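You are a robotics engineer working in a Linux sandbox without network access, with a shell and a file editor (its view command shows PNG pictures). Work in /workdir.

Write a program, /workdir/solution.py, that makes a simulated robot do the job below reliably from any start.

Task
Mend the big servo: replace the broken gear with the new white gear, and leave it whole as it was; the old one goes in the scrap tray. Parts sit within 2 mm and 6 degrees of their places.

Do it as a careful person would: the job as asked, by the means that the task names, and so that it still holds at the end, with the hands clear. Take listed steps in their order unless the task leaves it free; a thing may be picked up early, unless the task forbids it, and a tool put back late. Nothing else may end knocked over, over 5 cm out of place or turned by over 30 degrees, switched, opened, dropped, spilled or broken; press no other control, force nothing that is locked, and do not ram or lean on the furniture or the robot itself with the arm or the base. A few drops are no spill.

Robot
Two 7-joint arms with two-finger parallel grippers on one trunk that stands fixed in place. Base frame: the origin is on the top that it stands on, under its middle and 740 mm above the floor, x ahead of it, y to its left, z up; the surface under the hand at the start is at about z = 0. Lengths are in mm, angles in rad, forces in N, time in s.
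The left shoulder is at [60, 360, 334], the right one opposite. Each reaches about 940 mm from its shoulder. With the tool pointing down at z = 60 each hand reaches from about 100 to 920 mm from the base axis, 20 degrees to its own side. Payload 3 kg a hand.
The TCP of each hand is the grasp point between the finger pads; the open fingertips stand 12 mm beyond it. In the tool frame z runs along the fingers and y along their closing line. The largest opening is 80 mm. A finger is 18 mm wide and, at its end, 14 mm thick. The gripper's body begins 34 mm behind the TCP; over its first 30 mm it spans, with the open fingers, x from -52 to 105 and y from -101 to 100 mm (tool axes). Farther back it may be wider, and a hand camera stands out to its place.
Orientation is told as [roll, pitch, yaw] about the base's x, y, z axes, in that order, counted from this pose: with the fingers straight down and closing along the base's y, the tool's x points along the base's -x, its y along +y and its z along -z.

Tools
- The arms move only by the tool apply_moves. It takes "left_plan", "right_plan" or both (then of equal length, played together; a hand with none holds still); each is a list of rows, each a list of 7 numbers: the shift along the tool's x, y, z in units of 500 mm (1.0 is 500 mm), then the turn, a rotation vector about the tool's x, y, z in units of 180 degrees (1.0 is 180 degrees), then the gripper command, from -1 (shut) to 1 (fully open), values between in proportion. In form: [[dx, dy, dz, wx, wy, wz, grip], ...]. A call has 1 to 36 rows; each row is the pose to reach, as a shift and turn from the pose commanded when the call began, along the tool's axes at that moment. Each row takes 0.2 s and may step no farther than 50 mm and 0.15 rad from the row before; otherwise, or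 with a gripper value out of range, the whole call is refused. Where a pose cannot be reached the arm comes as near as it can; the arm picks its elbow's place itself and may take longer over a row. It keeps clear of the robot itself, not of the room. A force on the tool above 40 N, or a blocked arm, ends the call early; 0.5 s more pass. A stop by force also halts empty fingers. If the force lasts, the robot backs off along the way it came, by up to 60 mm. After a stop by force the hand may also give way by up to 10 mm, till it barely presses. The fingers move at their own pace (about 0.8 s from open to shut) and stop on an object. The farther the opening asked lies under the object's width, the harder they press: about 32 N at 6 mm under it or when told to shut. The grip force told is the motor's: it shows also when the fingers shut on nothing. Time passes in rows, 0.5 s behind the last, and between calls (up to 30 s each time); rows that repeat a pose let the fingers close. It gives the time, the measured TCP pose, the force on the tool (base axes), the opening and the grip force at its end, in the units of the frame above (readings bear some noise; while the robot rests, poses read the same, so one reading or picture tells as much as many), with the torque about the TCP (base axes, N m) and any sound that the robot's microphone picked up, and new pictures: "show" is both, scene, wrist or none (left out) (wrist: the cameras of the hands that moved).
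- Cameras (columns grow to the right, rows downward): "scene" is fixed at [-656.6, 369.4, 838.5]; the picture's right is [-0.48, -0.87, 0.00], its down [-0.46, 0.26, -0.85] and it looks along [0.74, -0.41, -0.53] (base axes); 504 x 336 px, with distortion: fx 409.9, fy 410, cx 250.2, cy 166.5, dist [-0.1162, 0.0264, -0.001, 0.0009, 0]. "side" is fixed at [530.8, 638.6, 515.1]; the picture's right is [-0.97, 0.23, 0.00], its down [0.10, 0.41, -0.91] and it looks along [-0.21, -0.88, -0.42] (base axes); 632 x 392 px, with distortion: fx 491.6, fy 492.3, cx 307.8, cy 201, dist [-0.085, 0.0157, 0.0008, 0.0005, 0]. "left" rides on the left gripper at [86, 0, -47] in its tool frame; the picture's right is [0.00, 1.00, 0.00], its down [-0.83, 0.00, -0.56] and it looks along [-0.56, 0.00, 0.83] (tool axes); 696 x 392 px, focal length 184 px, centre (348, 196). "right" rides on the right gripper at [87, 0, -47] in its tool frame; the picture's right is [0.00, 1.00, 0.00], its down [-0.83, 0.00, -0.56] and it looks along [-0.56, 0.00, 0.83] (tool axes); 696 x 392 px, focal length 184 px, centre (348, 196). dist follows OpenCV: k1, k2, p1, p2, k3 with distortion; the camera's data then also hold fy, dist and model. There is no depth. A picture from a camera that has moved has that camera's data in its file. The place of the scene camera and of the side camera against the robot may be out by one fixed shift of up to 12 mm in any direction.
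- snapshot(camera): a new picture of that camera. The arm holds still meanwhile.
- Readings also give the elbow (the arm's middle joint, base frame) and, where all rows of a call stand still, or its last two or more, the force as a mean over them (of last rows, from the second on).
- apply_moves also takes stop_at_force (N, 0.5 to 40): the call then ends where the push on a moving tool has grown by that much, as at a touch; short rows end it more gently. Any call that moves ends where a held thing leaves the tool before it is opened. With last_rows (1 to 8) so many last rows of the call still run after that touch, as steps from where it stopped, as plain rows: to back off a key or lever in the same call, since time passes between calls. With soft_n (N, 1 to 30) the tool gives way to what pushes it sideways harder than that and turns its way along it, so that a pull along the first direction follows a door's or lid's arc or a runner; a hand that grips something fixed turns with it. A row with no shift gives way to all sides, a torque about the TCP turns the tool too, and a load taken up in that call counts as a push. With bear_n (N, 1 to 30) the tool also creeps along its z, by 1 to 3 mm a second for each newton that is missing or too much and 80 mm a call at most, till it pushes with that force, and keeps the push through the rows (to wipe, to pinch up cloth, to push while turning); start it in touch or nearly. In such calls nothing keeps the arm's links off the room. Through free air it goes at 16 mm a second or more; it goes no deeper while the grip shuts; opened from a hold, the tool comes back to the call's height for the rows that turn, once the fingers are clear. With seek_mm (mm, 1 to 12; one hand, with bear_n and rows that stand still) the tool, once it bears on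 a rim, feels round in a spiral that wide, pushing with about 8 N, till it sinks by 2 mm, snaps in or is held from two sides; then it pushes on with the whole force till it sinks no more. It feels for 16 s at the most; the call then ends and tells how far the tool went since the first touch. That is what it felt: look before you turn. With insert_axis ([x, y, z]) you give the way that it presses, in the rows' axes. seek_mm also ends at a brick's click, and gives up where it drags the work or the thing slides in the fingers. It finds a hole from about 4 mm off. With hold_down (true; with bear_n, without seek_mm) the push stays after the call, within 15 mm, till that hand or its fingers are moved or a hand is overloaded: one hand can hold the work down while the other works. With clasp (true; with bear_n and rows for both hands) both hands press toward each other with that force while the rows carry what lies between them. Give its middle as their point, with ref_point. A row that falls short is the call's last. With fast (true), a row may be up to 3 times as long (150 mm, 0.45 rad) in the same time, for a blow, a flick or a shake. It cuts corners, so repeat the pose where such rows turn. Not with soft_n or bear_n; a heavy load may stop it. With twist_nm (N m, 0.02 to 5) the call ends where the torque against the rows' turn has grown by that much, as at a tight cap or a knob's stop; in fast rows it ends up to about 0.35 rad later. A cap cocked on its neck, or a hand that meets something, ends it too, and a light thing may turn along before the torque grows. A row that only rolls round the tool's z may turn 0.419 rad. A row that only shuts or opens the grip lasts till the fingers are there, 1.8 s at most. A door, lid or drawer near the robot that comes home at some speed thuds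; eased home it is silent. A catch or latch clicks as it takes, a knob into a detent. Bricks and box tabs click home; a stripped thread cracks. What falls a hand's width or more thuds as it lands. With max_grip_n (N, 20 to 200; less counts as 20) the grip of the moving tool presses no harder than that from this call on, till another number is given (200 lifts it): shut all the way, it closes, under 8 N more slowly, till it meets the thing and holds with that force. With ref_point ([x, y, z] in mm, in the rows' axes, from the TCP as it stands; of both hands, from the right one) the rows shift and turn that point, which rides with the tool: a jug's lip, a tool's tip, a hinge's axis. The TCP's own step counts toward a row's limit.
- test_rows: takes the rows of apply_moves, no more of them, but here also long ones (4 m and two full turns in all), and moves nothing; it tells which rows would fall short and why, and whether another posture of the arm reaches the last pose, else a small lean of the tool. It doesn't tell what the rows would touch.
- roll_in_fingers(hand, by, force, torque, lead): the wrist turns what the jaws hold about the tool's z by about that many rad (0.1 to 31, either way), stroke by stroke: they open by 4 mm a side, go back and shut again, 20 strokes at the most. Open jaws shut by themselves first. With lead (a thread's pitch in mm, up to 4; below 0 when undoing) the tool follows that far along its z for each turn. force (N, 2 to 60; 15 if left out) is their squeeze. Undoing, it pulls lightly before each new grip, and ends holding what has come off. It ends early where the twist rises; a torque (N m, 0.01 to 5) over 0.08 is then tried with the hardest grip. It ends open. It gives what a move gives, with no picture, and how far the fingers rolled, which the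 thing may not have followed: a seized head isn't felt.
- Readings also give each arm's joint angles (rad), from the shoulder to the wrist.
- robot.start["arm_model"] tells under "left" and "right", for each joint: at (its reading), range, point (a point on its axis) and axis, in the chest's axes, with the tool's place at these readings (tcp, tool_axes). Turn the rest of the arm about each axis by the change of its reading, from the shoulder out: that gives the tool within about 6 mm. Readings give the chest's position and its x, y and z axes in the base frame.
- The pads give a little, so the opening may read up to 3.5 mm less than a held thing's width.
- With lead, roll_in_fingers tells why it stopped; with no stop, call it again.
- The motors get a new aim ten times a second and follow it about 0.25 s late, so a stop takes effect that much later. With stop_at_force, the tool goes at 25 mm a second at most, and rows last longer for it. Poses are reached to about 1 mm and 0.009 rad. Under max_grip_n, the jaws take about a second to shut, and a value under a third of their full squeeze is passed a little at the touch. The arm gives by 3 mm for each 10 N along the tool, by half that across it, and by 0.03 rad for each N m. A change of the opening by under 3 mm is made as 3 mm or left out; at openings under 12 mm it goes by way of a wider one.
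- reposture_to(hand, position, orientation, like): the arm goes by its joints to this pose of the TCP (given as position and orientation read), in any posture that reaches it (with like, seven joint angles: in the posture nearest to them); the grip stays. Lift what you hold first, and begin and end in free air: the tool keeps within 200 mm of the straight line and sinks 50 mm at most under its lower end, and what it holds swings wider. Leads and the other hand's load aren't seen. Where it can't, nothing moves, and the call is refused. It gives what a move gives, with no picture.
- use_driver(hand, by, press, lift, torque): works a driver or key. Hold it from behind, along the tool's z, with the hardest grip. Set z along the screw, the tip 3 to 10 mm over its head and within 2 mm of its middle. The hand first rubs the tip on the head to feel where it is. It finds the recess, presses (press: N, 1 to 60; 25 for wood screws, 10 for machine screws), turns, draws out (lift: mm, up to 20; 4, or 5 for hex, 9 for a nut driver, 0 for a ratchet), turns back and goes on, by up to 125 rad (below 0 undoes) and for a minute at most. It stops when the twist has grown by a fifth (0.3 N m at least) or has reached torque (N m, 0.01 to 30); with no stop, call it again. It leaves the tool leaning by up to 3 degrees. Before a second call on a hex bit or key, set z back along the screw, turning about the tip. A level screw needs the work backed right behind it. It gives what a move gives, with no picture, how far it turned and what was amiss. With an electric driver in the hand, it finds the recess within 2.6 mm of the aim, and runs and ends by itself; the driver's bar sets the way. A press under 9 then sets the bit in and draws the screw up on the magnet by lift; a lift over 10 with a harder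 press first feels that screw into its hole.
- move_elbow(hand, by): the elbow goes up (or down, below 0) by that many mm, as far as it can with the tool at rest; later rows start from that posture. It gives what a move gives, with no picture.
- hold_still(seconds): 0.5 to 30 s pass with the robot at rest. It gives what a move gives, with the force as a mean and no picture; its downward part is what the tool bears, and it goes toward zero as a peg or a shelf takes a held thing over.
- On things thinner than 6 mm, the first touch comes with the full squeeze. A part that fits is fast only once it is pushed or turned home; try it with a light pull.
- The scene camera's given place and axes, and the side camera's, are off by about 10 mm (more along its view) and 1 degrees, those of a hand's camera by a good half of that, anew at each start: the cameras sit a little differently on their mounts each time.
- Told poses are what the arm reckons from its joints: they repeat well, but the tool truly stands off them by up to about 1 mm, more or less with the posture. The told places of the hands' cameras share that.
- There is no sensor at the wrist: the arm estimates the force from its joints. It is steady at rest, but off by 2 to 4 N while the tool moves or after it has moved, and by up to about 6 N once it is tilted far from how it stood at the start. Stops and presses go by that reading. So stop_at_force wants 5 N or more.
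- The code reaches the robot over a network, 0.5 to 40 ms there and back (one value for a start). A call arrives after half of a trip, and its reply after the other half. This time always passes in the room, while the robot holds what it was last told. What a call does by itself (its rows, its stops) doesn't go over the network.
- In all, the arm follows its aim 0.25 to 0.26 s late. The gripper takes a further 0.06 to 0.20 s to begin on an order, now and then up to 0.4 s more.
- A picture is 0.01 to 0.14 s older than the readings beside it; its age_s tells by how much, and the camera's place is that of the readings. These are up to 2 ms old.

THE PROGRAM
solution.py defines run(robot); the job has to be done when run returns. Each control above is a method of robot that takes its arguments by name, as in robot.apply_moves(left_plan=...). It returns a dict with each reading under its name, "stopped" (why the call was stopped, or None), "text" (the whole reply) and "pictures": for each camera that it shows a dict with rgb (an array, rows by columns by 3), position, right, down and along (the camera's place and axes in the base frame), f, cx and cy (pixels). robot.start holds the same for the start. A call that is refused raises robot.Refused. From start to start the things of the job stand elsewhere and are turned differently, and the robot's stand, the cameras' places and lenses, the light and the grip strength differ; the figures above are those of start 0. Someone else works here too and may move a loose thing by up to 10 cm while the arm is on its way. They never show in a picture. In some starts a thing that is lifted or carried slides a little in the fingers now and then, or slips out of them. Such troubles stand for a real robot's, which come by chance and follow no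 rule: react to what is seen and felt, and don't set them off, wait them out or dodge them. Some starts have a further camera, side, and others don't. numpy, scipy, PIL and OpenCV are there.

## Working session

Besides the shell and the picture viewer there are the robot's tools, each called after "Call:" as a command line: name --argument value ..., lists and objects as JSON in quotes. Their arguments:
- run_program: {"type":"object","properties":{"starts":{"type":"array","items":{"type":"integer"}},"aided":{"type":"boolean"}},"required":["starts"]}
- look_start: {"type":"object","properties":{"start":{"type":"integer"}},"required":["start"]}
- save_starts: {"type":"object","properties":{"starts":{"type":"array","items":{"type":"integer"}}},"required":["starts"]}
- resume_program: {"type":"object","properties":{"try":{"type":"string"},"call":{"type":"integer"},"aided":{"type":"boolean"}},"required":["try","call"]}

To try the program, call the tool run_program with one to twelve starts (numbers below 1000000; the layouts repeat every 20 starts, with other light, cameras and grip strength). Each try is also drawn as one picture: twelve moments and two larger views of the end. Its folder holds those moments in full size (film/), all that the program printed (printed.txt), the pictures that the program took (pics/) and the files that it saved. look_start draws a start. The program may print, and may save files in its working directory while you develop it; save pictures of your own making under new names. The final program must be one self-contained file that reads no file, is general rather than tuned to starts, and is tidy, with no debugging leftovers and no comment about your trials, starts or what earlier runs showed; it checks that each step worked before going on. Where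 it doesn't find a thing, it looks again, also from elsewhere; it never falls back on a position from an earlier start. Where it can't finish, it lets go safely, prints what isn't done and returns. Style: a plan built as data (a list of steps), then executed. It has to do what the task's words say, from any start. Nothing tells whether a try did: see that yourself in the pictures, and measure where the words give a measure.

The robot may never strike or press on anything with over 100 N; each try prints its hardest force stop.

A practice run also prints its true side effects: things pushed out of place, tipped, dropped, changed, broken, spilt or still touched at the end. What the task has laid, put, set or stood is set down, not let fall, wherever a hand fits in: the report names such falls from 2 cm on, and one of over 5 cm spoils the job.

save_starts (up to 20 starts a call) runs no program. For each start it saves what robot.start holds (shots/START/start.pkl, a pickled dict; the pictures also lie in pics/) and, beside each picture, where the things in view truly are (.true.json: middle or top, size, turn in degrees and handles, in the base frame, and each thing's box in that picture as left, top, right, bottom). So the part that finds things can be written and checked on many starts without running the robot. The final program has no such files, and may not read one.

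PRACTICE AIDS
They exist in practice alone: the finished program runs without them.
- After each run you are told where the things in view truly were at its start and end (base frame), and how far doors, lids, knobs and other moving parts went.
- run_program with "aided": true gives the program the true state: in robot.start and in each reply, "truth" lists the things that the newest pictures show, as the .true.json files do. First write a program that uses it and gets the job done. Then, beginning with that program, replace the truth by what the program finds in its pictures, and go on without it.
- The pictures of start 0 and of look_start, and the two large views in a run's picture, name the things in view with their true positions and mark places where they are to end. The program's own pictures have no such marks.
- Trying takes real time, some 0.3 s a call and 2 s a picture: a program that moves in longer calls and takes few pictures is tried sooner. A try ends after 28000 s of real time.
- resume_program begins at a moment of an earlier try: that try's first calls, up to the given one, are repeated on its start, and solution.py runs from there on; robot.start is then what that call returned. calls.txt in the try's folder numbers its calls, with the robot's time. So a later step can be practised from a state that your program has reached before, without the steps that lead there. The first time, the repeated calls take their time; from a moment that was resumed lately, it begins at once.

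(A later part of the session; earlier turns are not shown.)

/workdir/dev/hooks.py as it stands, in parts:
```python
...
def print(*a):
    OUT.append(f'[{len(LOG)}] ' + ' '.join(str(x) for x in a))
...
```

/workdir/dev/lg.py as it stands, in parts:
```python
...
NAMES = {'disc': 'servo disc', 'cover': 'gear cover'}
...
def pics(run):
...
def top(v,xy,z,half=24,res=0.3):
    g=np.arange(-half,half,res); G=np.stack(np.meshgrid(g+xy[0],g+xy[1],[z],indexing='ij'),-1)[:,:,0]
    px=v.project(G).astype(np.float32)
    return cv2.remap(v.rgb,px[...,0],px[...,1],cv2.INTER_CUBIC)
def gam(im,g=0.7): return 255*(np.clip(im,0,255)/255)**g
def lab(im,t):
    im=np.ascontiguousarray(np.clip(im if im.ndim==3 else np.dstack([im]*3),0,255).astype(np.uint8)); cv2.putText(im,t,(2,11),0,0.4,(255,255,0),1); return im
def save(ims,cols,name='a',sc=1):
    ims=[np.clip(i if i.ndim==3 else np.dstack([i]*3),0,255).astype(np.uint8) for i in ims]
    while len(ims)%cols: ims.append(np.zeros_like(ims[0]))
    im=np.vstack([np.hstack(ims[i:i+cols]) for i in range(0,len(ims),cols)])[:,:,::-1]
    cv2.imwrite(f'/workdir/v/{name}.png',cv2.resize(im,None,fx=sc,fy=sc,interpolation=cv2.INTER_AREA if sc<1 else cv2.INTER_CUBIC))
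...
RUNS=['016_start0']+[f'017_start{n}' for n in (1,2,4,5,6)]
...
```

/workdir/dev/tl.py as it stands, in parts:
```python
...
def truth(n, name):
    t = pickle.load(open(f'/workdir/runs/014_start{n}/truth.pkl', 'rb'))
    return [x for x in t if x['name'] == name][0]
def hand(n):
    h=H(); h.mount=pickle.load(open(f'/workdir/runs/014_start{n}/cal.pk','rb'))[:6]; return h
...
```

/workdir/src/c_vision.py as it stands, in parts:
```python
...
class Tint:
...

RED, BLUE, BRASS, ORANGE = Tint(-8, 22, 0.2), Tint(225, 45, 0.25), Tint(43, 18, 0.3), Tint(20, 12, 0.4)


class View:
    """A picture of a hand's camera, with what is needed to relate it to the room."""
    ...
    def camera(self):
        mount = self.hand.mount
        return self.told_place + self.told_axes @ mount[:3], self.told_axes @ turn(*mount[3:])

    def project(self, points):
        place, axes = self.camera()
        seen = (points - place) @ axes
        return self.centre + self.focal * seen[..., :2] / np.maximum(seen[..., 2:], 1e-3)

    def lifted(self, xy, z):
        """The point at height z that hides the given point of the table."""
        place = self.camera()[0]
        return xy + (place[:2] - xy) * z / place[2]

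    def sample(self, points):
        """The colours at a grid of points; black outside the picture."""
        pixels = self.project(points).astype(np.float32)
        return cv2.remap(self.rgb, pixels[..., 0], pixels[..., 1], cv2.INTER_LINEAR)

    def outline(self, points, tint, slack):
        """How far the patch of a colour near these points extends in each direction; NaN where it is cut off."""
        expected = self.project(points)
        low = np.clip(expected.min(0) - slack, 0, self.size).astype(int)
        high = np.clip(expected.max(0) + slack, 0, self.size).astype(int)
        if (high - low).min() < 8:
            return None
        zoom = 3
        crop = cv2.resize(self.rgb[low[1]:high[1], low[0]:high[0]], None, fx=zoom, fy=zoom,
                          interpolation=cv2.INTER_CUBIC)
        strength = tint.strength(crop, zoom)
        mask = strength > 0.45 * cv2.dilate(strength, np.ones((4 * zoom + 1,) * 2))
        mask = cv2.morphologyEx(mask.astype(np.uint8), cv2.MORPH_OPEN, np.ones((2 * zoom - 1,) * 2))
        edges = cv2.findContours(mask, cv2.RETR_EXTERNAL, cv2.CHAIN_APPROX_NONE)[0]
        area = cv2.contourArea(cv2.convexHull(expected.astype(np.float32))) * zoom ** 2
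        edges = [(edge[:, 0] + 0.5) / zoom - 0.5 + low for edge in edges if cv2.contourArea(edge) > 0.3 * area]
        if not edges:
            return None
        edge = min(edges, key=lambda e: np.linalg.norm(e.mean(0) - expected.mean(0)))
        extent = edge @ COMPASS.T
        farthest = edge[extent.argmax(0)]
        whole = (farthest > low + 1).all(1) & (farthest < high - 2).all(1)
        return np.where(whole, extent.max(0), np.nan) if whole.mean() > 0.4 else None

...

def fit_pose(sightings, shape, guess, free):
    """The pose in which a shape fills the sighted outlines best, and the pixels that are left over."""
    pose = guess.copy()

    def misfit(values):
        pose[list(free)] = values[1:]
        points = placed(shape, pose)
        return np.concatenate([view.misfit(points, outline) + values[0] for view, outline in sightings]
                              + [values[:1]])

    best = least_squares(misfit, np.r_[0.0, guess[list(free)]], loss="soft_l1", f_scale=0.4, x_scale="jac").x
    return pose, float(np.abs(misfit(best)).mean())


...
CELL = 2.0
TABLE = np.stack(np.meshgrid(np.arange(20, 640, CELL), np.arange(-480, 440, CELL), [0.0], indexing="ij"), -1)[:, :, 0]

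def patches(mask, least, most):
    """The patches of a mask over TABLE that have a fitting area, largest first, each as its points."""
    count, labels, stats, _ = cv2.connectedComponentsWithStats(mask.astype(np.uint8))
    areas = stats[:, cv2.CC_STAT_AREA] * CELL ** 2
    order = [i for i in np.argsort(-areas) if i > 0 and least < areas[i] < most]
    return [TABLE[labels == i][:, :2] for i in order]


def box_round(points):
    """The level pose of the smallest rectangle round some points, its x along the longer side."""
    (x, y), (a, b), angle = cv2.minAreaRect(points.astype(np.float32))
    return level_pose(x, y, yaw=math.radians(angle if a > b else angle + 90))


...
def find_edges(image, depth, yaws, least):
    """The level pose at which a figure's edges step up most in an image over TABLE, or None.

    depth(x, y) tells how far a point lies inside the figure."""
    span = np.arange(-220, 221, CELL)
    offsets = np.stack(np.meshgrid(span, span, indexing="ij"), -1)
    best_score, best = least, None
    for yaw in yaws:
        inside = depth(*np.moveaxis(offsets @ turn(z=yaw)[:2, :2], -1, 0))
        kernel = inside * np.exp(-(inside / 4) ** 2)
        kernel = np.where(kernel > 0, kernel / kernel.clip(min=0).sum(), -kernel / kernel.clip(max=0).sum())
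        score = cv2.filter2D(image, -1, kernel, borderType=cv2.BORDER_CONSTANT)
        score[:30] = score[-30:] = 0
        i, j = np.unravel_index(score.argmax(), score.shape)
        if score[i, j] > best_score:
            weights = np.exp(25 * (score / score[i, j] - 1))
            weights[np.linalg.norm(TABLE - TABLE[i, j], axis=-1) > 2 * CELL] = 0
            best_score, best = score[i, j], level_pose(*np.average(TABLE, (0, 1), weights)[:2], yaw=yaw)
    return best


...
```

View /workdir/v/a.png

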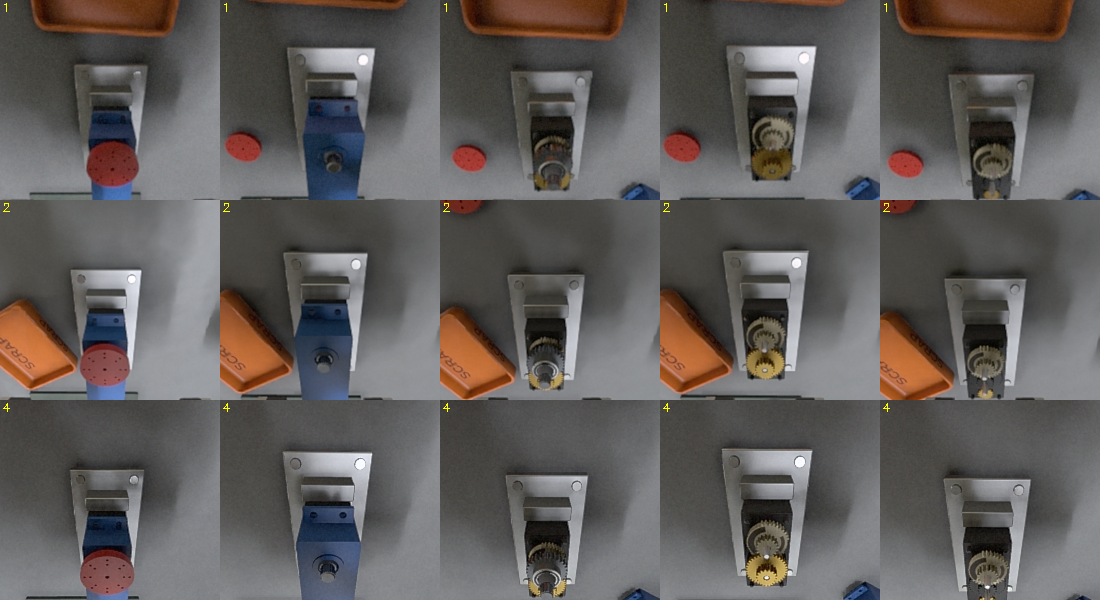

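```bash
cd /workdir; mkdir -p old; cp -r src old/src_ctx2; cp dev/hooks.py old/hooks_ctx2.py
cat > src/a_head.py <<'E'
"""Mend the big servo: swap its broken gear for the new white one.

The right hand and its camera do the job; the left hand helps where the right one does not reach.
Lengths are in mm, angles in rad, forces in N. A pose is (x, y, z, tilt about x, tilt about y, yaw)
of a thing's underside; an aim is (position, axes) of a hand's tool.
"""
import math
from dataclasses import dataclass

import cv2
import numpy as np
from scipy.optimize import least_squares
from scipy.spatial.transform import Rotation

X, Y, Z, TILT_X, TILT_Y, YAW = range(6)
UP = np.array([0.0, 0.0, 1.0])


class Trouble(Exception):
    """A step cannot be finished."""


class Setback(Trouble):
    """A step went wrong, but may be tried again."""


# ---------------------------------------------------------------- geometry

def turn(x=0.0, y=0.0, z=0.0):
    return Rotation.from_rotvec([x, y, z]).as_matrix()


def wrap(angle):
    return (angle + math.pi) % (2 * math.pi) - math.pi


def level_pose(x, y, z=0.0, yaw=0.0):
    return np.array([x, y, z, 0.0, 0.0, yaw])


def axes_of(pose):
    return turn(pose[TILT_X], pose[TILT_Y]) @ turn(z=pose[YAW])


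def placed(points, pose):
    return points @ axes_of(pose).T + pose[:3]


def within(points, pose, size):
    """Which points lie over a rectangle."""
    return (np.abs((points - pose[:3]) @ axes_of(pose))[..., :2] < np.array(size) / 2).all(-1)


def rings(radius, *heights, count=48):
    angle = np.linspace(0, 2 * math.pi, count, endpoint=False)
    return np.vstack([np.c_[radius * np.cos(angle), radius * np.sin(angle), np.full(count, z)] for z in heights])


def lattice(xs, ys, *zs):
    return np.stack(np.meshgrid(xs, ys, zs, indexing="ij"), -1).reshape(-1, 3).astype(float)


def slab(length, width, height, pitch=6.0):
    return lattice(*(np.linspace(-side / 2, side / 2, math.ceil(side / pitch) + 1) for side in (length, width)), height)


def frame(length, width, height):
    points = slab(length, width, height, 4.0)
    return points[(np.abs(points[:, 0]) > length / 2 - 1) | (np.abs(points[:, 1]) > width / 2 - 1)]


def rounded(length, width, radius, height):
    x, y = length / 2 - radius, width / 2 - radius
    return np.vstack([rings(radius, 0, count=16) + corner for corner in lattice((-x, x), (-y, y), height)])


def grid_round(point, reach, pitch):
    span = np.arange(-reach, reach + pitch / 2, pitch)
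    return lattice(span, span, 0).reshape(len(span), len(span), 3) + point


E
cat > src/b_hand.py <<'E'
# ---------------------------------------------------------------- the hands

TOOL_DOWN = np.diag([-1.0, 1.0, -1.0])
FINGERTIP = 12.0                            # beyond the tool's point
CAMERA = np.array([87.0, 0.0, -47.0])       # in the tool's axes
GRIP_FORCE = 40
SHOULDER_HEIGHT, UPPER_ARM, FOREARM, WRIST_OFFSET, WRIST_HEIGHT = 334.0, 327.0, 393.0, 88.0, 207.0
NEAREST, FARTHEST = 280.0, 740.0            # of the wrist from the shoulder


def pointing(yaw, lean=0.0):
    """Tool axes that close across the given yaw; a lean above 0 lifts the camera's side."""
    return turn(z=yaw) @ turn(y=lean) @ TOOL_DOWN


def yaw_of(axes):
    return math.atan2(-axes[0, 1], axes[1, 1])


def raised(aim, by):
    return aim[0] + by * UP, aim[1]


class Hand:
    """One arm with its gripper and its camera."""

    def __init__(self, robot, side):
        self.robot, self.side, self.reply = robot, side, robot.start
        self.outward = 1 if side == "left" else -1
        self.shoulder = np.array(robot.start["arm_model"][side]["point"][0][:2])
        self.opening = min(80.0, self.width)
        self.aim = self.position, self.axes
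        self.mount = np.zeros(6)    # shift and turn of the camera from its told place
        self.heard = ""

    @property
    def position(self):
        return np.array(self.reply[self.side + "_position"], float)

    @property
    def axes(self):
        return Rotation.from_euler("xyz", self.reply[self.side + "_orientation"]).as_matrix() @ TOOL_DOWN

    @property
    def force(self):
        return np.array(self.reply[self.side + "_contact_force"], float)

    @property
    def width(self):
        return self.reply[self.side + "_gripper_width"]

    def polar(self, position, axes):
        """Radius and bearing from the shoulder, height, and the wrist's turn from the middle of its range."""
        x, y = position[:2] - self.shoulder
        bearing = math.atan2(y, x)
        return np.array([math.hypot(x, y), bearing, position[2],
                         wrap(yaw_of(axes) - bearing + self.outward * math.pi / 4)])

    def wrist(self, position, axes):
        return self.polar(position - WRIST_HEIGHT * axes[:, 2], axes)

    def elbow_out(self, aim, swing=0.0):
        """How far the elbow stands outside the shoulder at this aim, if it has swung out of the arm's plane."""
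        radius, bearing, z, _ = self.wrist(*aim)
        ahead, above = radius - WRIST_OFFSET, z - SHOULDER_HEIGHT
        span = math.hypot(ahead, above)
        slope = math.atan2(above, ahead) + math.acos(
            np.clip((UPPER_ARM ** 2 + span ** 2 - FOREARM ** 2) / (2 * UPPER_ARM * span), -1, 1))
        return self.outward * UPPER_ARM * math.cos(slope) * math.sin(bearing) + swing * math.cos(bearing)

    def comfortable(self, aim):
        radius, _, _, twist = self.wrist(*aim)
        return NEAREST < radius < FARTHEST and abs(twist) < 2.55 and self.elbow_out(aim) < 45

    def tuck_elbow(self, aims):
        """Bring the elbow back into the arm's plane if it would stand out toward a side wall at these aims."""
        bearing = self.wrist(*self.aim)[1]
        x, y = self.reply[self.side + "_elbow"][:2] - self.shoulder
        swing = self.outward * (y * math.cos(bearing) - x * math.sin(bearing))
        if swing > 30 and max(self.elbow_out(aim, swing) for aim in aims) > 25:
            try:
                self.reply = self.robot.move_elbow(hand=self.side, by=100)
            except self.robot.Refused:
                pass

    def path(self, start, goal, step):
        """Aims on the way to the goal: round the shoulder, and never past the wrist's stop."""
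        first = self.polar(*start)
        change = self.polar(*goal) - first
        spin = change[1] + change[3]
        tip = Rotation.from_matrix(turn(z=-spin) @ goal[1] @ start[1].T).as_rotvec()
        length = math.hypot(change[0], change[2], change[1] * (first[0] + max(change[0], 0)))
        count = max(1, math.ceil(length / step), math.ceil((abs(spin) + np.linalg.norm(tip)) / 0.13))
        aims = []
        for share in np.arange(1, count + 1) / count:
            radius, bearing, z, _ = first + share * change
            position = np.r_[self.shoulder + radius * np.array([math.cos(bearing), math.sin(bearing)]), z]
            aims.append((position, turn(z=share * spin) @ turn(*share * tip) @ start[1]))
        return aims

    def rows(self, aims):
        position, axes = self.aim
        rows = [[*(p - position) @ axes / 500, *Rotation.from_matrix(axes.T @ a).as_rotvec() / math.pi,
                 self.opening / 40 - 1] for p, a in aims]
        return {self.side + "_plan": np.array(rows).tolist()}

    def reaches(self, aims):
        try:
            return "every row is in reach" in self.robot.test_rows(**self.rows(aims))["text"]
        except self.robot.Refused:
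            return False

    def play(self, aims, **limits):
        self.reply = self.robot.apply_moves(**self.rows(aims), **limits)
        self.heard += self.reply["text"]
        arrived = not self.reply["stopped"] and "out of reach" not in self.reply["text"] \
            and np.linalg.norm(aims[-1][0] - self.position) < 14
        self.aim = aims[-1] if arrived else (self.position, self.axes)
        return arrived

    def travel(self, aims):
        """Pass through some aims. False if the arm was stopped or fell short."""
        for first in range(0, len(aims), 12):
            self.tuck_elbow(aims[first:first + 12])
            if not self.play(aims[first:first + 12]):
                return False
        return True

    def move(self, goal, step, **limits):
        aims = self.path(self.aim, goal, step)
        return all(self.play(aims[first:first + 22], **limits) for first in range(0, len(aims), 22))

    def rise(self, by, step=12.0):
        return self.move(raised(self.aim, by), step)

    def settle(self, goal):
        """Go to an aim close by in free air, and make up for what the joints stick."""
        arrived = self.move((self.aim[0] + goal[0] - self.position, goal[1] @ self.axes.T @ self.aim[1]), 3.0)
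        for _ in range(4):
            miss = goal[0] - self.position
            if not arrived or (np.abs(miss[:2]).max() < 0.2 and abs(miss[2]) < 0.4):
                break
            arrived = self.move((self.aim[0] + 0.8 * miss, self.aim[1]), 3.0)
        return arrived

    def lower(self, z):
        """Let the tool down in short steps until it is at z or something bears it; gives the height left."""
        sag = self.position[2] - self.aim[0][2]
        while self.aim[0][2] + sag > z + 0.1:
            moved = self.rise(max(-2.1, z - sag - self.aim[0][2]), step=0.71)
            height = self.position[2]
            if not moved or height - self.aim[0][2] > sag + 1.4:
                self.rise(height - self.aim[0][2] - sag)
                return height - z
        return 0.0

    def set_jaws(self, opening):
        if opening != self.opening:
            self.opening = opening
            self.play([self.aim] * 3, max_grip_n=GRIP_FORCE)

    def look(self):
        return View(self.robot.snapshot(camera=self.side)["pictures"][self.side], self)


E
python3 - <<'E'
s=open('/workdir/src/c_vision.py').read()
s=s.replace('''RED, BLUE, BRASS, ORANGE = Tint(-8, 22, 0.2), Tint(225, 45, 0.25), Tint(43, 18, 0.3), Tint(20, 12, 0.4)
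''','''RED, ORANGE = Tint(-8, 22, 0.2), Tint(20, 12, 0.4)


@dataclass(frozen=True)
class Mark:
    """Round edges about a part's pin hole."""
    height: float
    radii: tuple        # below 0 where the inside is the darker side
    blur: float
''')
s=s.replace('''    def lifted(self, xy, z):
        """The point at height z that hides the given point of the table."""
        place = self.camera()[0]
        return xy + (place[:2] - xy) * z / place[2]
''','''    def in_line(self, point, z):
        """The point at height z that lies in line with the given one."""
        place = self.camera()[0]
        return point + (place - point) * (z - point[2]) / (place[2] - point[2])
''')
s=s.replace('''    def outline(self''','''    def lightness(self, points, weights):
        return np.log((self.sample(points) @ weights).clip(0) + 25)

    def mark_scores(self, grid, mark, weights):
        """How well, up to 1, the edges round each point of a level grid follow a mark."""
        pitch = grid[1, 0, 0] - grid[0, 0, 0]
        blur = mark.blur / pitch
        shown = cv2.erode((self.sample(grid).min(-1) > 0).astype(np.uint8), np.ones((2 * round(2 * blur) + 3,) * 2))
        slopes = np.array(np.gradient(cv2.GaussianBlur(self.lightness(grid, weights), (0, 0), blur), pitch))
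        slopes *= shown / (np.linalg.norm(slopes, axis=0) + 0.025)
        size = math.ceil(np.abs(mark.radii).max() / pitch + 2 * blur)
        offsets = np.mgrid[-size:size + 1, -size:size + 1]
        distance = np.linalg.norm(offsets, axis=0)
        bands = [np.sign(radius) * np.exp(-((distance - abs(radius) / pitch) / blur) ** 2) for radius in mark.radii]
        kernels = -offsets / distance.clip(1) * np.mean([band / abs(band.sum()) for band in bands], 0)
        return sum(cv2.filter2D(slope, -1, kernel, borderType=cv2.BORDER_CONSTANT)
                   for slope, kernel in zip(slopes, kernels))

    def find_mark(self, mark, weights, near, reach):
        """The middle of a mark within reach of a point, and its score."""
        grid = grid_round(near, reach + np.abs(mark.radii).max() + 3, 0.25)
        return peak(self.mark_scores(grid, mark, weights) * (np.linalg.norm(grid - near, axis=-1) < reach), grid)

    def outline(self''')
s=s.replace('''def fit_pose(sightings''','''def peak(scores, grid):
    """Where on a grid the scores are highest, to a fraction of its pitch, and how high."""
    i, j = np.unravel_index(scores.argmax(), scores.shape)
    near = np.s_[max(i - 3, 0):i + 4, max(j - 3, 0):j + 4]
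    weights = np.exp(25 * (scores[near] / max(scores[i, j], 1e-6) - 1).clip(-5))
    return np.average(grid[near], (0, 1), weights), scores[i, j]


def crossing(views, points):
    """Where the lines of sight through some points meet, and by how much they miss."""
    rows, targets = [0.01 * np.eye(3)], [0.01 * points[0]]
    for view, point in zip(views, points):
        sight = point - view.camera()[0]
        rows.append(np.eye(3) - np.outer(sight, sight) / (sight @ sight))
        targets.append(rows[-1] @ point)
    point, miss, *_ = np.linalg.lstsq(np.vstack(rows), np.concatenate(targets), rcond=None)
    return point, math.sqrt(miss.sum())


def fit_pose(sightings''')
s=s.replace('''TABLE = np.stack(np.meshgrid(np.arange(20, 640, CELL), np.arange(-480, 440, CELL), [0.0], indexing="ij"), -1)[:, :, 0]''',
'''TABLE = lattice(np.arange(20, 640, CELL), np.arange(-480, 440, CELL), 0).reshape(310, 460, 3)''')
s=s.replace("return [TABLE[labels == i][:, :2] for i in order]","return [TABLE[labels == i] for i in order]")
s=s.replace("cv2.minAreaRect(points.astype(np.float32))","cv2.minAreaRect(points[:, :2].astype(np.float32))")
s=s.replace('''    span = np.arange(-220, 221, CELL)
    offsets = np.stack(np.meshgrid(span, span, indexing="ij"), -1)
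''','''    offsets = grid_round(np.zeros(3), 220, CELL)[..., :2]
''')
a=s.index("        score = cv2.filter2D(image"); b=s.index("    return best\n",a)
s=s[:a]+'''        scores = cv2.filter2D(image, -1, kernel, borderType=cv2.BORDER_CONSTANT)
        point, score = peak(scores[30:-30], TABLE[30:-30])
        if score > best_score:
            best_score, best = score, level_pose(*point, yaw=yaw)
'''+s[b:]
open('/workdir/src/c_vision.py','w').write(s)
E
cat > src/d_things.py <<'E'
# ---------------------------------------------------------------- the things

PIN_TOP, SHAFT_TOP, MIDDLE_PIN = 70.5, 86.0, 19.0
LEAFLET_WIDTH, LEAFLET_DEPTH, LEAFLET_HEIGHT = 420.0, 193.0, 265.0
MAT_SIZE, MAT_TOP = (160.0, 150.0), 6.0
TRAY_FLOOR_SIZE, TRAY_FLOOR = (88.0, 68.0), 4.0

# Shapes, as points. The servo and its parts are reckoned from their pin holes, x toward the servo's far end.
TO_MIDDLE = np.array([17.0, 0.0, 0.0])
DISC = rings(17, 4, 10)
GEAR = np.vstack([rings(12.8, 0, 4, count=24), rings(6, 10, count=12)])
OUTPUT_GEAR = np.vstack([rings(12.8, 0, 5, count=24), rings(9, 11, count=12), rings(4, 24, count=8)])
COVER = np.vstack([slab(64, 32, 29), slab(84, 28, 3)]) + TO_MIDDLE
CASE = np.vstack([np.vstack([slab(110, 56, 5), slab(84, 36, 25), slab(64, 32, 48)]) + TO_MIDDLE,
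                  GEAR + [MIDDLE_PIN, 0, 48], lattice((0, MIDDLE_PIN), 0, PIN_TOP)])
TRAY = np.vstack([rounded(100, 80, 8, 20), rounded(92, 72, 6, 0)])
TRAY_WALL = np.vstack([frame(100, 80, 20), frame(90, 70, 12)])
MAT = np.vstack([frame(*MAT_SIZE, MAT_TOP)] + [np.vstack([rings(7, 14, count=16), 19 * UP]) + post
                                               for post in lattice((-56.5, 0, 56.5), (-50, 0, 50), 0)])
LEAFLET = np.array([[share * LEAFLET_DEPTH, y, share * LEAFLET_HEIGHT] for share in np.linspace(0, 1, 28)
                    for y in np.linspace(-0.52, 0.52, 36) * LEAFLET_WIDTH])
ROBOT = np.vstack([rings(70, 50, count=24)] + [rings(95, 50, count=24) + [45, y, 0] for y in (-360, 360)])
FENCE = np.vstack([lattice(np.arange(150, 720, 15), -525, 60), lattice(715, np.arange(-525, 525, 15), 60)])

# Weights of red, green and blue that make a part stand out.
GREYNESS, WHITENESS, WARMTH, REDNESS, BLUENESS = np.array(
    [[0.33, 0.34, 0.33], [0, 0.3, 0.7], [1, 0.3, -0.3], [1, -1.6, 0.6], [-1.5, 0, 1.5]])
GEAR_MARKS = Mark(3, (12.8,), 0.9), Mark(10, (-1.9,), 0.5)

# Light and dark points that tell how a part is turned.
DISC_HOLES = np.vstack([rings(14, 10, count=4), rings(10.5, 10, count=8)])
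DISC_PATTERN = DISC_HOLES @ turn(z=math.pi / 8), DISC_HOLES
COVER_PATTERN = tuple(lattice(np.arange(10, 46, 1.5), np.outer((-1, 1), ys), 29) for ys in ((14, 15.3), (16.7, 18)))


@dataclass(frozen=True)
class Grip:
    width: float        # between the jaws
    height: float       # of the tool's point over the underside
    along: float = 0.0


PINION, WHEEL = Grip(11.5, 16.4), Grip(24.5, 10.0)


@dataclass(eq=False)
class Part:
    name: str
    shape: np.ndarray
    weights: np.ndarray
    marks: tuple            # the wide one first, the exact one last
    grip: Grip
    seat: float             # height of its underside on the servo
    entry: float = PIN_TOP  # height of its underside at which it meets its pin or shaft
    pin: float = 0.0        # along the servo
    snaps: bool = False
    boxy: bool = False      # can only be held across its width
    pattern: tuple = None
    seated: bool = True
    home: np.ndarray = None
    pose: np.ndarray = None

    @property
    def tilted(self):
        return self.pose[[TILT_X, TILT_Y]].any()


def make_parts():
    return {part.name: part for part in (
        Part("disc", DISC, REDNESS, (Mark(7, (17,), 0.9), Mark(10, (-1.2,), 0.5)), Grip(33.4, 13.5), 79, SHAFT_TOP,
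             snaps=True, pattern=DISC_PATTERN),
        Part("cover", COVER, BLUENESS, (Mark(29, (-5.4,), 0.7),), Grip(31.7, 24, TO_MIDDLE[X]), 48, SHAFT_TOP,
             snaps=True, boxy=True, pattern=COVER_PATTERN),
        Part("output gear", OUTPUT_GEAR, GREYNESS, (Mark(11, (6.6, -7.8, 9), 0.4),), Grip(7.5, 24), 62),
        Part("brass gear", GEAR, WARMTH, GEAR_MARKS, PINION, 57.5, pin=MIDDLE_PIN),
        Part("broken gear", GEAR, WHITENESS, GEAR_MARKS, PINION, 53),
        Part("white gear", GEAR, WHITENESS, GEAR_MARKS, PINION, 53, seated=False))}


def heading(views, part, point, yaws, favoured=0.0):
    """The yaw about a point at which a part's pattern shows best; the middle one of the yaws may be favoured."""
    light, dark = (np.array([points @ turn(z=yaw).T for yaw in yaws]) + point for points in part.pattern)
    contrast = sum((view.lightness(light, part.weights) - view.lightness(dark, part.weights)).mean(1) for view in views)
    contrast *= 1 - favoured * np.abs(np.linspace(-1, 1, len(yaws)))
    return peak(contrast[:, None], yaws[:, None, None])[0][0]


def measure(views, part, guess):
    """The pose of a part from close views of it, or None if it does not lie near the guess."""
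    near, reach, middles = [guess[:3] + part.marks[0].height * UP] * len(views), 10.0, []
    for mark in part.marks:
        found = [view.find_mark(mark, part.weights, view.in_line(point, guess[Z] + mark.height), reach)
                 for view, point in zip(views, near)]
        near, reach = [point for point, _ in found], 4.5
        middle, miss = crossing(views, near)
        if min(score for _, score in found) < 0.4 or miss > 1.5:
            return None
        middles.append(middle)
    pose = level_pose(0, 0, yaw=guess[YAW])
    if len(middles) > 1:
        x, y, _ = (middles[1] - middles[0]) / (part.marks[1].height - part.marks[0].height)
        if part.grip is PINION and math.hypot(x, y) > 0.17:
            pose[[TILT_X, TILT_Y]] = -y, x
    pose[:3] = middles[-1] - axes_of(pose)[:, 2] * part.marks[-1].height
    if part.pattern:
        span, favoured = (180, 0.0) if part.boxy else (45, 0.15)
        pose[YAW] = heading(views, part, pose[:3], guess[YAW] + np.radians(np.arange(-span, span, 0.5)), favoured)
    return pose


def clearance(points, aim, opening, hold=None):
    """The least distance between some points and the hand, with what it holds and all that lies behind it."""
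    jaw = opening / 2
    blocks = [(-9, 9, jaw, jaw + 14, FINGERTIP), (-12, 12, jaw, jaw + 28, -8), (-52, 105, -101, 101, -34)]
    if hold is not None:
        blocks.append(hold.block)
    x, y, z = ((points - aim[0]) @ aim[1]).T
    y = np.abs(y)
    least = 1000.0
    for back, front, inner, outer, end in blocks:
        gaps = np.array([np.maximum(back - x, x - front), np.maximum(inner - y, y - outer), z - end])
        least = np.min(np.linalg.norm(gaps.clip(min=0), axis=0) + gaps.max(0).clip(max=0), initial=least)
    return least


class Hold:
    """How a part sits between the jaws; a tilted one comes level when it is set down."""

    def __init__(self, part, grip, hand):
        self.part, self.grip = part, grip
        yaw = part.pose[YAW] - yaw_of(hand.axes)
        self.axes = TOOL_DOWN @ turn(z=round(yaw / math.pi) * math.pi if part.boxy else yaw)
        self.offset = (part.pose[:3] - hand.position) @ hand.axes * [1, 0, 1]
        x, y, z = np.abs(part.shape @ self.axes.T + self.offset).max(0)
        self.block = -x, x, -y, y, self.offset[Z] + (6 if part.tilted else 0)

    def aim_for(self, pose):
        axes = axes_of(pose) @ self.axes.T
        return pose[:3] - axes @ self.offset, axes

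    def pose_at(self, aim):
        x, y, _ = aim[1] @ self.axes[:, 0]
        return level_pose(*aim[0] + aim[1] @ self.offset, yaw=math.atan2(y, x))


E
cat > dev/t9.py <<'E'
exec(open('/workdir/dev/lg.py').read())
P=make_parts(); np.set_printoptions(linewidth=250,suppress=True)
# servo heading from calibration views; score against range for loose parts
tab={}
for r in RUNS:
    V=list(pics(r)); cal=[v for v in V if 'learn_mount' in v.stack]; d=V[len(cal)+5].e['poses']['disc']
    ys=np.radians(np.arange(0,360,.5))
    print(r,'cover %.1f'%np.degrees(heading(cal,P['cover'],np.r_[d[:2],48],ys)),[round(np.degrees(heading([v],P['cover'],np.r_[d[:2],48],ys)),1).item() for v in cal],
      'disc %.1f'%np.degrees(heading(cal,P['disc'],np.r_[d[:2],79],np.radians(np.arange(45,135,.5)))))
    for v in V[13::2]:
        for k,p in P.items():
            t=v.truth.get(NAMES.get(k,k))
            if not t or t['foot_top_z'][0]>8 or v.e['load']==k or t['tilt']>5: continue
            c=np.r_[t['centre'][:2],t['foot_top_z'][0]]
            if k=='cover': c=c+17*np.array([math.cos(math.radians(t['yaw'])),math.sin(math.radians(t['yaw'])),0])
            u=c+p.marks[0].height*UP-v.camera()[0]; px=v.project(c+p.marks[0].height*UP)
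            if (px<25).any() or px[0]>670 or px[1]>200: continue
            ang=np.degrees(math.atan2(np.hypot(*u[:2]),-u[2]))
            s=[v.find_mark(m,p.weights,c+m.height*UP,3)[1] for m in p.marks]
            tab.setdefault((k,int(min(ang,60)//20),int(min(np.linalg.norm(u),300)//60)),[]).append(s)
for k in sorted(tab):
    a=np.array(tab[k])
    if k[1]<3: print(k[0],'ang',k[1]*20,'range',k[2]*60,len(a),'med',np.median(a,0).round(2),'min',a.min(0).round(2))
E
python3 dev/t9.py
```

```text
016_start0 cover 90.2 [89.6, 300.6, 90.0, 90.7, 90.6, 89.6, 90.5, 90.2, 90.6] disc 45.3
017_start1 cover 90.2 [89.9, 298.8, 90.1, 90.7, 90.7, 90.2, 90.0, 90.5, 89.8] disc 45.3
017_start2 cover 90.0 [89.3, 291.6, 90.0, 90.7, 90.2, 89.9] disc 89.9
017_start4 cover 90.1 [89.6, 90.2, 90.1, 90.3, 90.4, 89.5, 89.7, 90.1, 90.1] disc 45.3
017_start5 cover 90.1 [89.7, 294.6, 89.5, 90.3, 90.3, 90.3, 90.2, 90.1, 90.4] disc 89.9
017_start6 cover 90.2 [89.9, 90.3, 89.9, 90.6, 90.7, 90.5, 90.2, 90.3, 89.6] disc 90.0
brass gear ang 0 range 60 2 med [0.87 0.96] min [0.85 0.96]
brass gear ang 20 range 120 2 med [0.87 0.95] min [0.87 0.95]
brass gear ang 20 range 180 4 med [0.87 0.95] min [0.87 0.92]
brass gear ang 40 range 180 3 med [0.   0.74] min [0.   0.72]
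broken gear ang 40 range 60 1 med [0.66 0.96] min [0.66 0.96]
broken gear ang 40 range 120 1 med [0.74 0.97] min [0.74 0.97]
broken gear ang 40 range 180 7 med [0.74 0.96] min [0.64 0.95]
broken gear ang 40 range 240 1 med [0.53 0.94] min [0.53 0.94]
cover ang 0 range 60 2 med [0.95] min [0.94]
cover ang 20 range 120 4 med [0.93] min [0.92]
cover ang 40 range 60 1 med [0.54] min [0.54]
cover ang 40 range 180 8 med [0.93] min [0.92]
disc ang 0 range 120 9 med [0.91 0.9 ] min [0.87 0.86]
disc ang 20 range 120 3 med [0.59 0.93] min [0.56 0.92]
disc ang 40 range 60 4 med [0.57 0.94] min [0.53 0.92]
disc ang 40 range 120 2 med [0.9  0.91] min [0.88 0.9 ]
disc ang 40 range 180 3 med [0.89 0.6 ] min [0.81 0.59]
disc ang 40 range 240 1 med [0.58 0.7 ] min [0.58 0.7 ]
output gear ang 0 range 60 3 med [0.74] min [0.58]
output gear ang 0 range 120 1 med [0.77] min [0.77]
output gear ang 20 range 60 1 med [0.62] min [0.62]
output gear ang 20 range 120 4 med [0.1] min [0.08]
output gear ang 40 range 120 4 med [0.31] min [0.25]
output gear ang 40 range 180 5 med [0.34] min [0.26]
white gear ang 0 range 60 2 med [0.87 0.97] min [0.85 0.96]
```

```bash
cd /workdir; python3 - <<'E'
s=open('src/d_things.py').read()
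s=s.replace("DISC_HOLES = np.vstack([rings(14, 10, count=4), rings(10.5, 10, count=8)])","DISC_HOLES = np.vstack([rings(radius, 10, count=8) for radius in (10.5, 14)])")
s=s.replace('''def heading(views, part, point, yaws, favoured=0.0):
    """The yaw about a point at which a part's pattern shows best; the middle one of the yaws may be favoured."""
''','''def heading(views, part, pose):
    """The yaw at which a part's pattern shows best; of those that look alike, the one nearest to the pose's."""
    span = 180 if part.boxy else 22.5
    yaws = pose[YAW] + np.radians(np.arange(-span, span, 0.5))
''')
s=s.replace("for yaw in yaws]) + point for points","for yaw in yaws]) + pose[:3] for points")
s=s.replace("    contrast *= 1 - favoured * np.abs(np.linspace(-1, 1, len(yaws)))\n","")
s=s.replace('''        span, favoured = (180, 0.0) if part.boxy else (45, 0.15)
        pose[YAW] = heading(views, part, pose[:3], guess[YAW] + np.radians(np.arange(-span, span, 0.5)), favoured)
''','''        pose[YAW] = heading(views, part, pose)
''')
open('src/d_things.py','w').write(s)
E
cat > dev/t9.py <<'E'
exec(open('/workdir/dev/lg.py').read())
P=make_parts(); np.set_printoptions(linewidth=250,suppress=True)
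ims=[]; k='output gear'; p=P[k]
for r in RUNS:
    V=list(pics(r)); n=0
    for v in V[13:]:
            t=v.truth.get(NAMES.get(k,k))
            if not t or t['foot_top_z'][0]>8 or v.e['load']==k or t['tilt']>5: continue
            c=np.r_[t['centre'][:2],t['foot_top_z'][0]]
            u=c+p.marks[0].height*UP-v.camera()[0]; px=v.project(c+p.marks[0].height*UP)
            if (px<25).any() or px[0]>670 or px[1]>200: continue
            ang=np.degrees(math.atan2(np.hypot(*u[:2]),-u[2]))
            if ang>55 or n>=8: continue
            n+=1
            s=[v.find_mark(m,p.weights,c+m.height*UP,3)[1] for m in p.marks]
            ims.append(lab(gam(top(v,c,11,22,0.275)*1.3)[:160,:160],'%s a%d r%d %.2f'%(r[-1],ang,np.linalg.norm(u),s[0])))
save(ims,8)
E
python3 dev/t9.py
```

```text
(no output)
```

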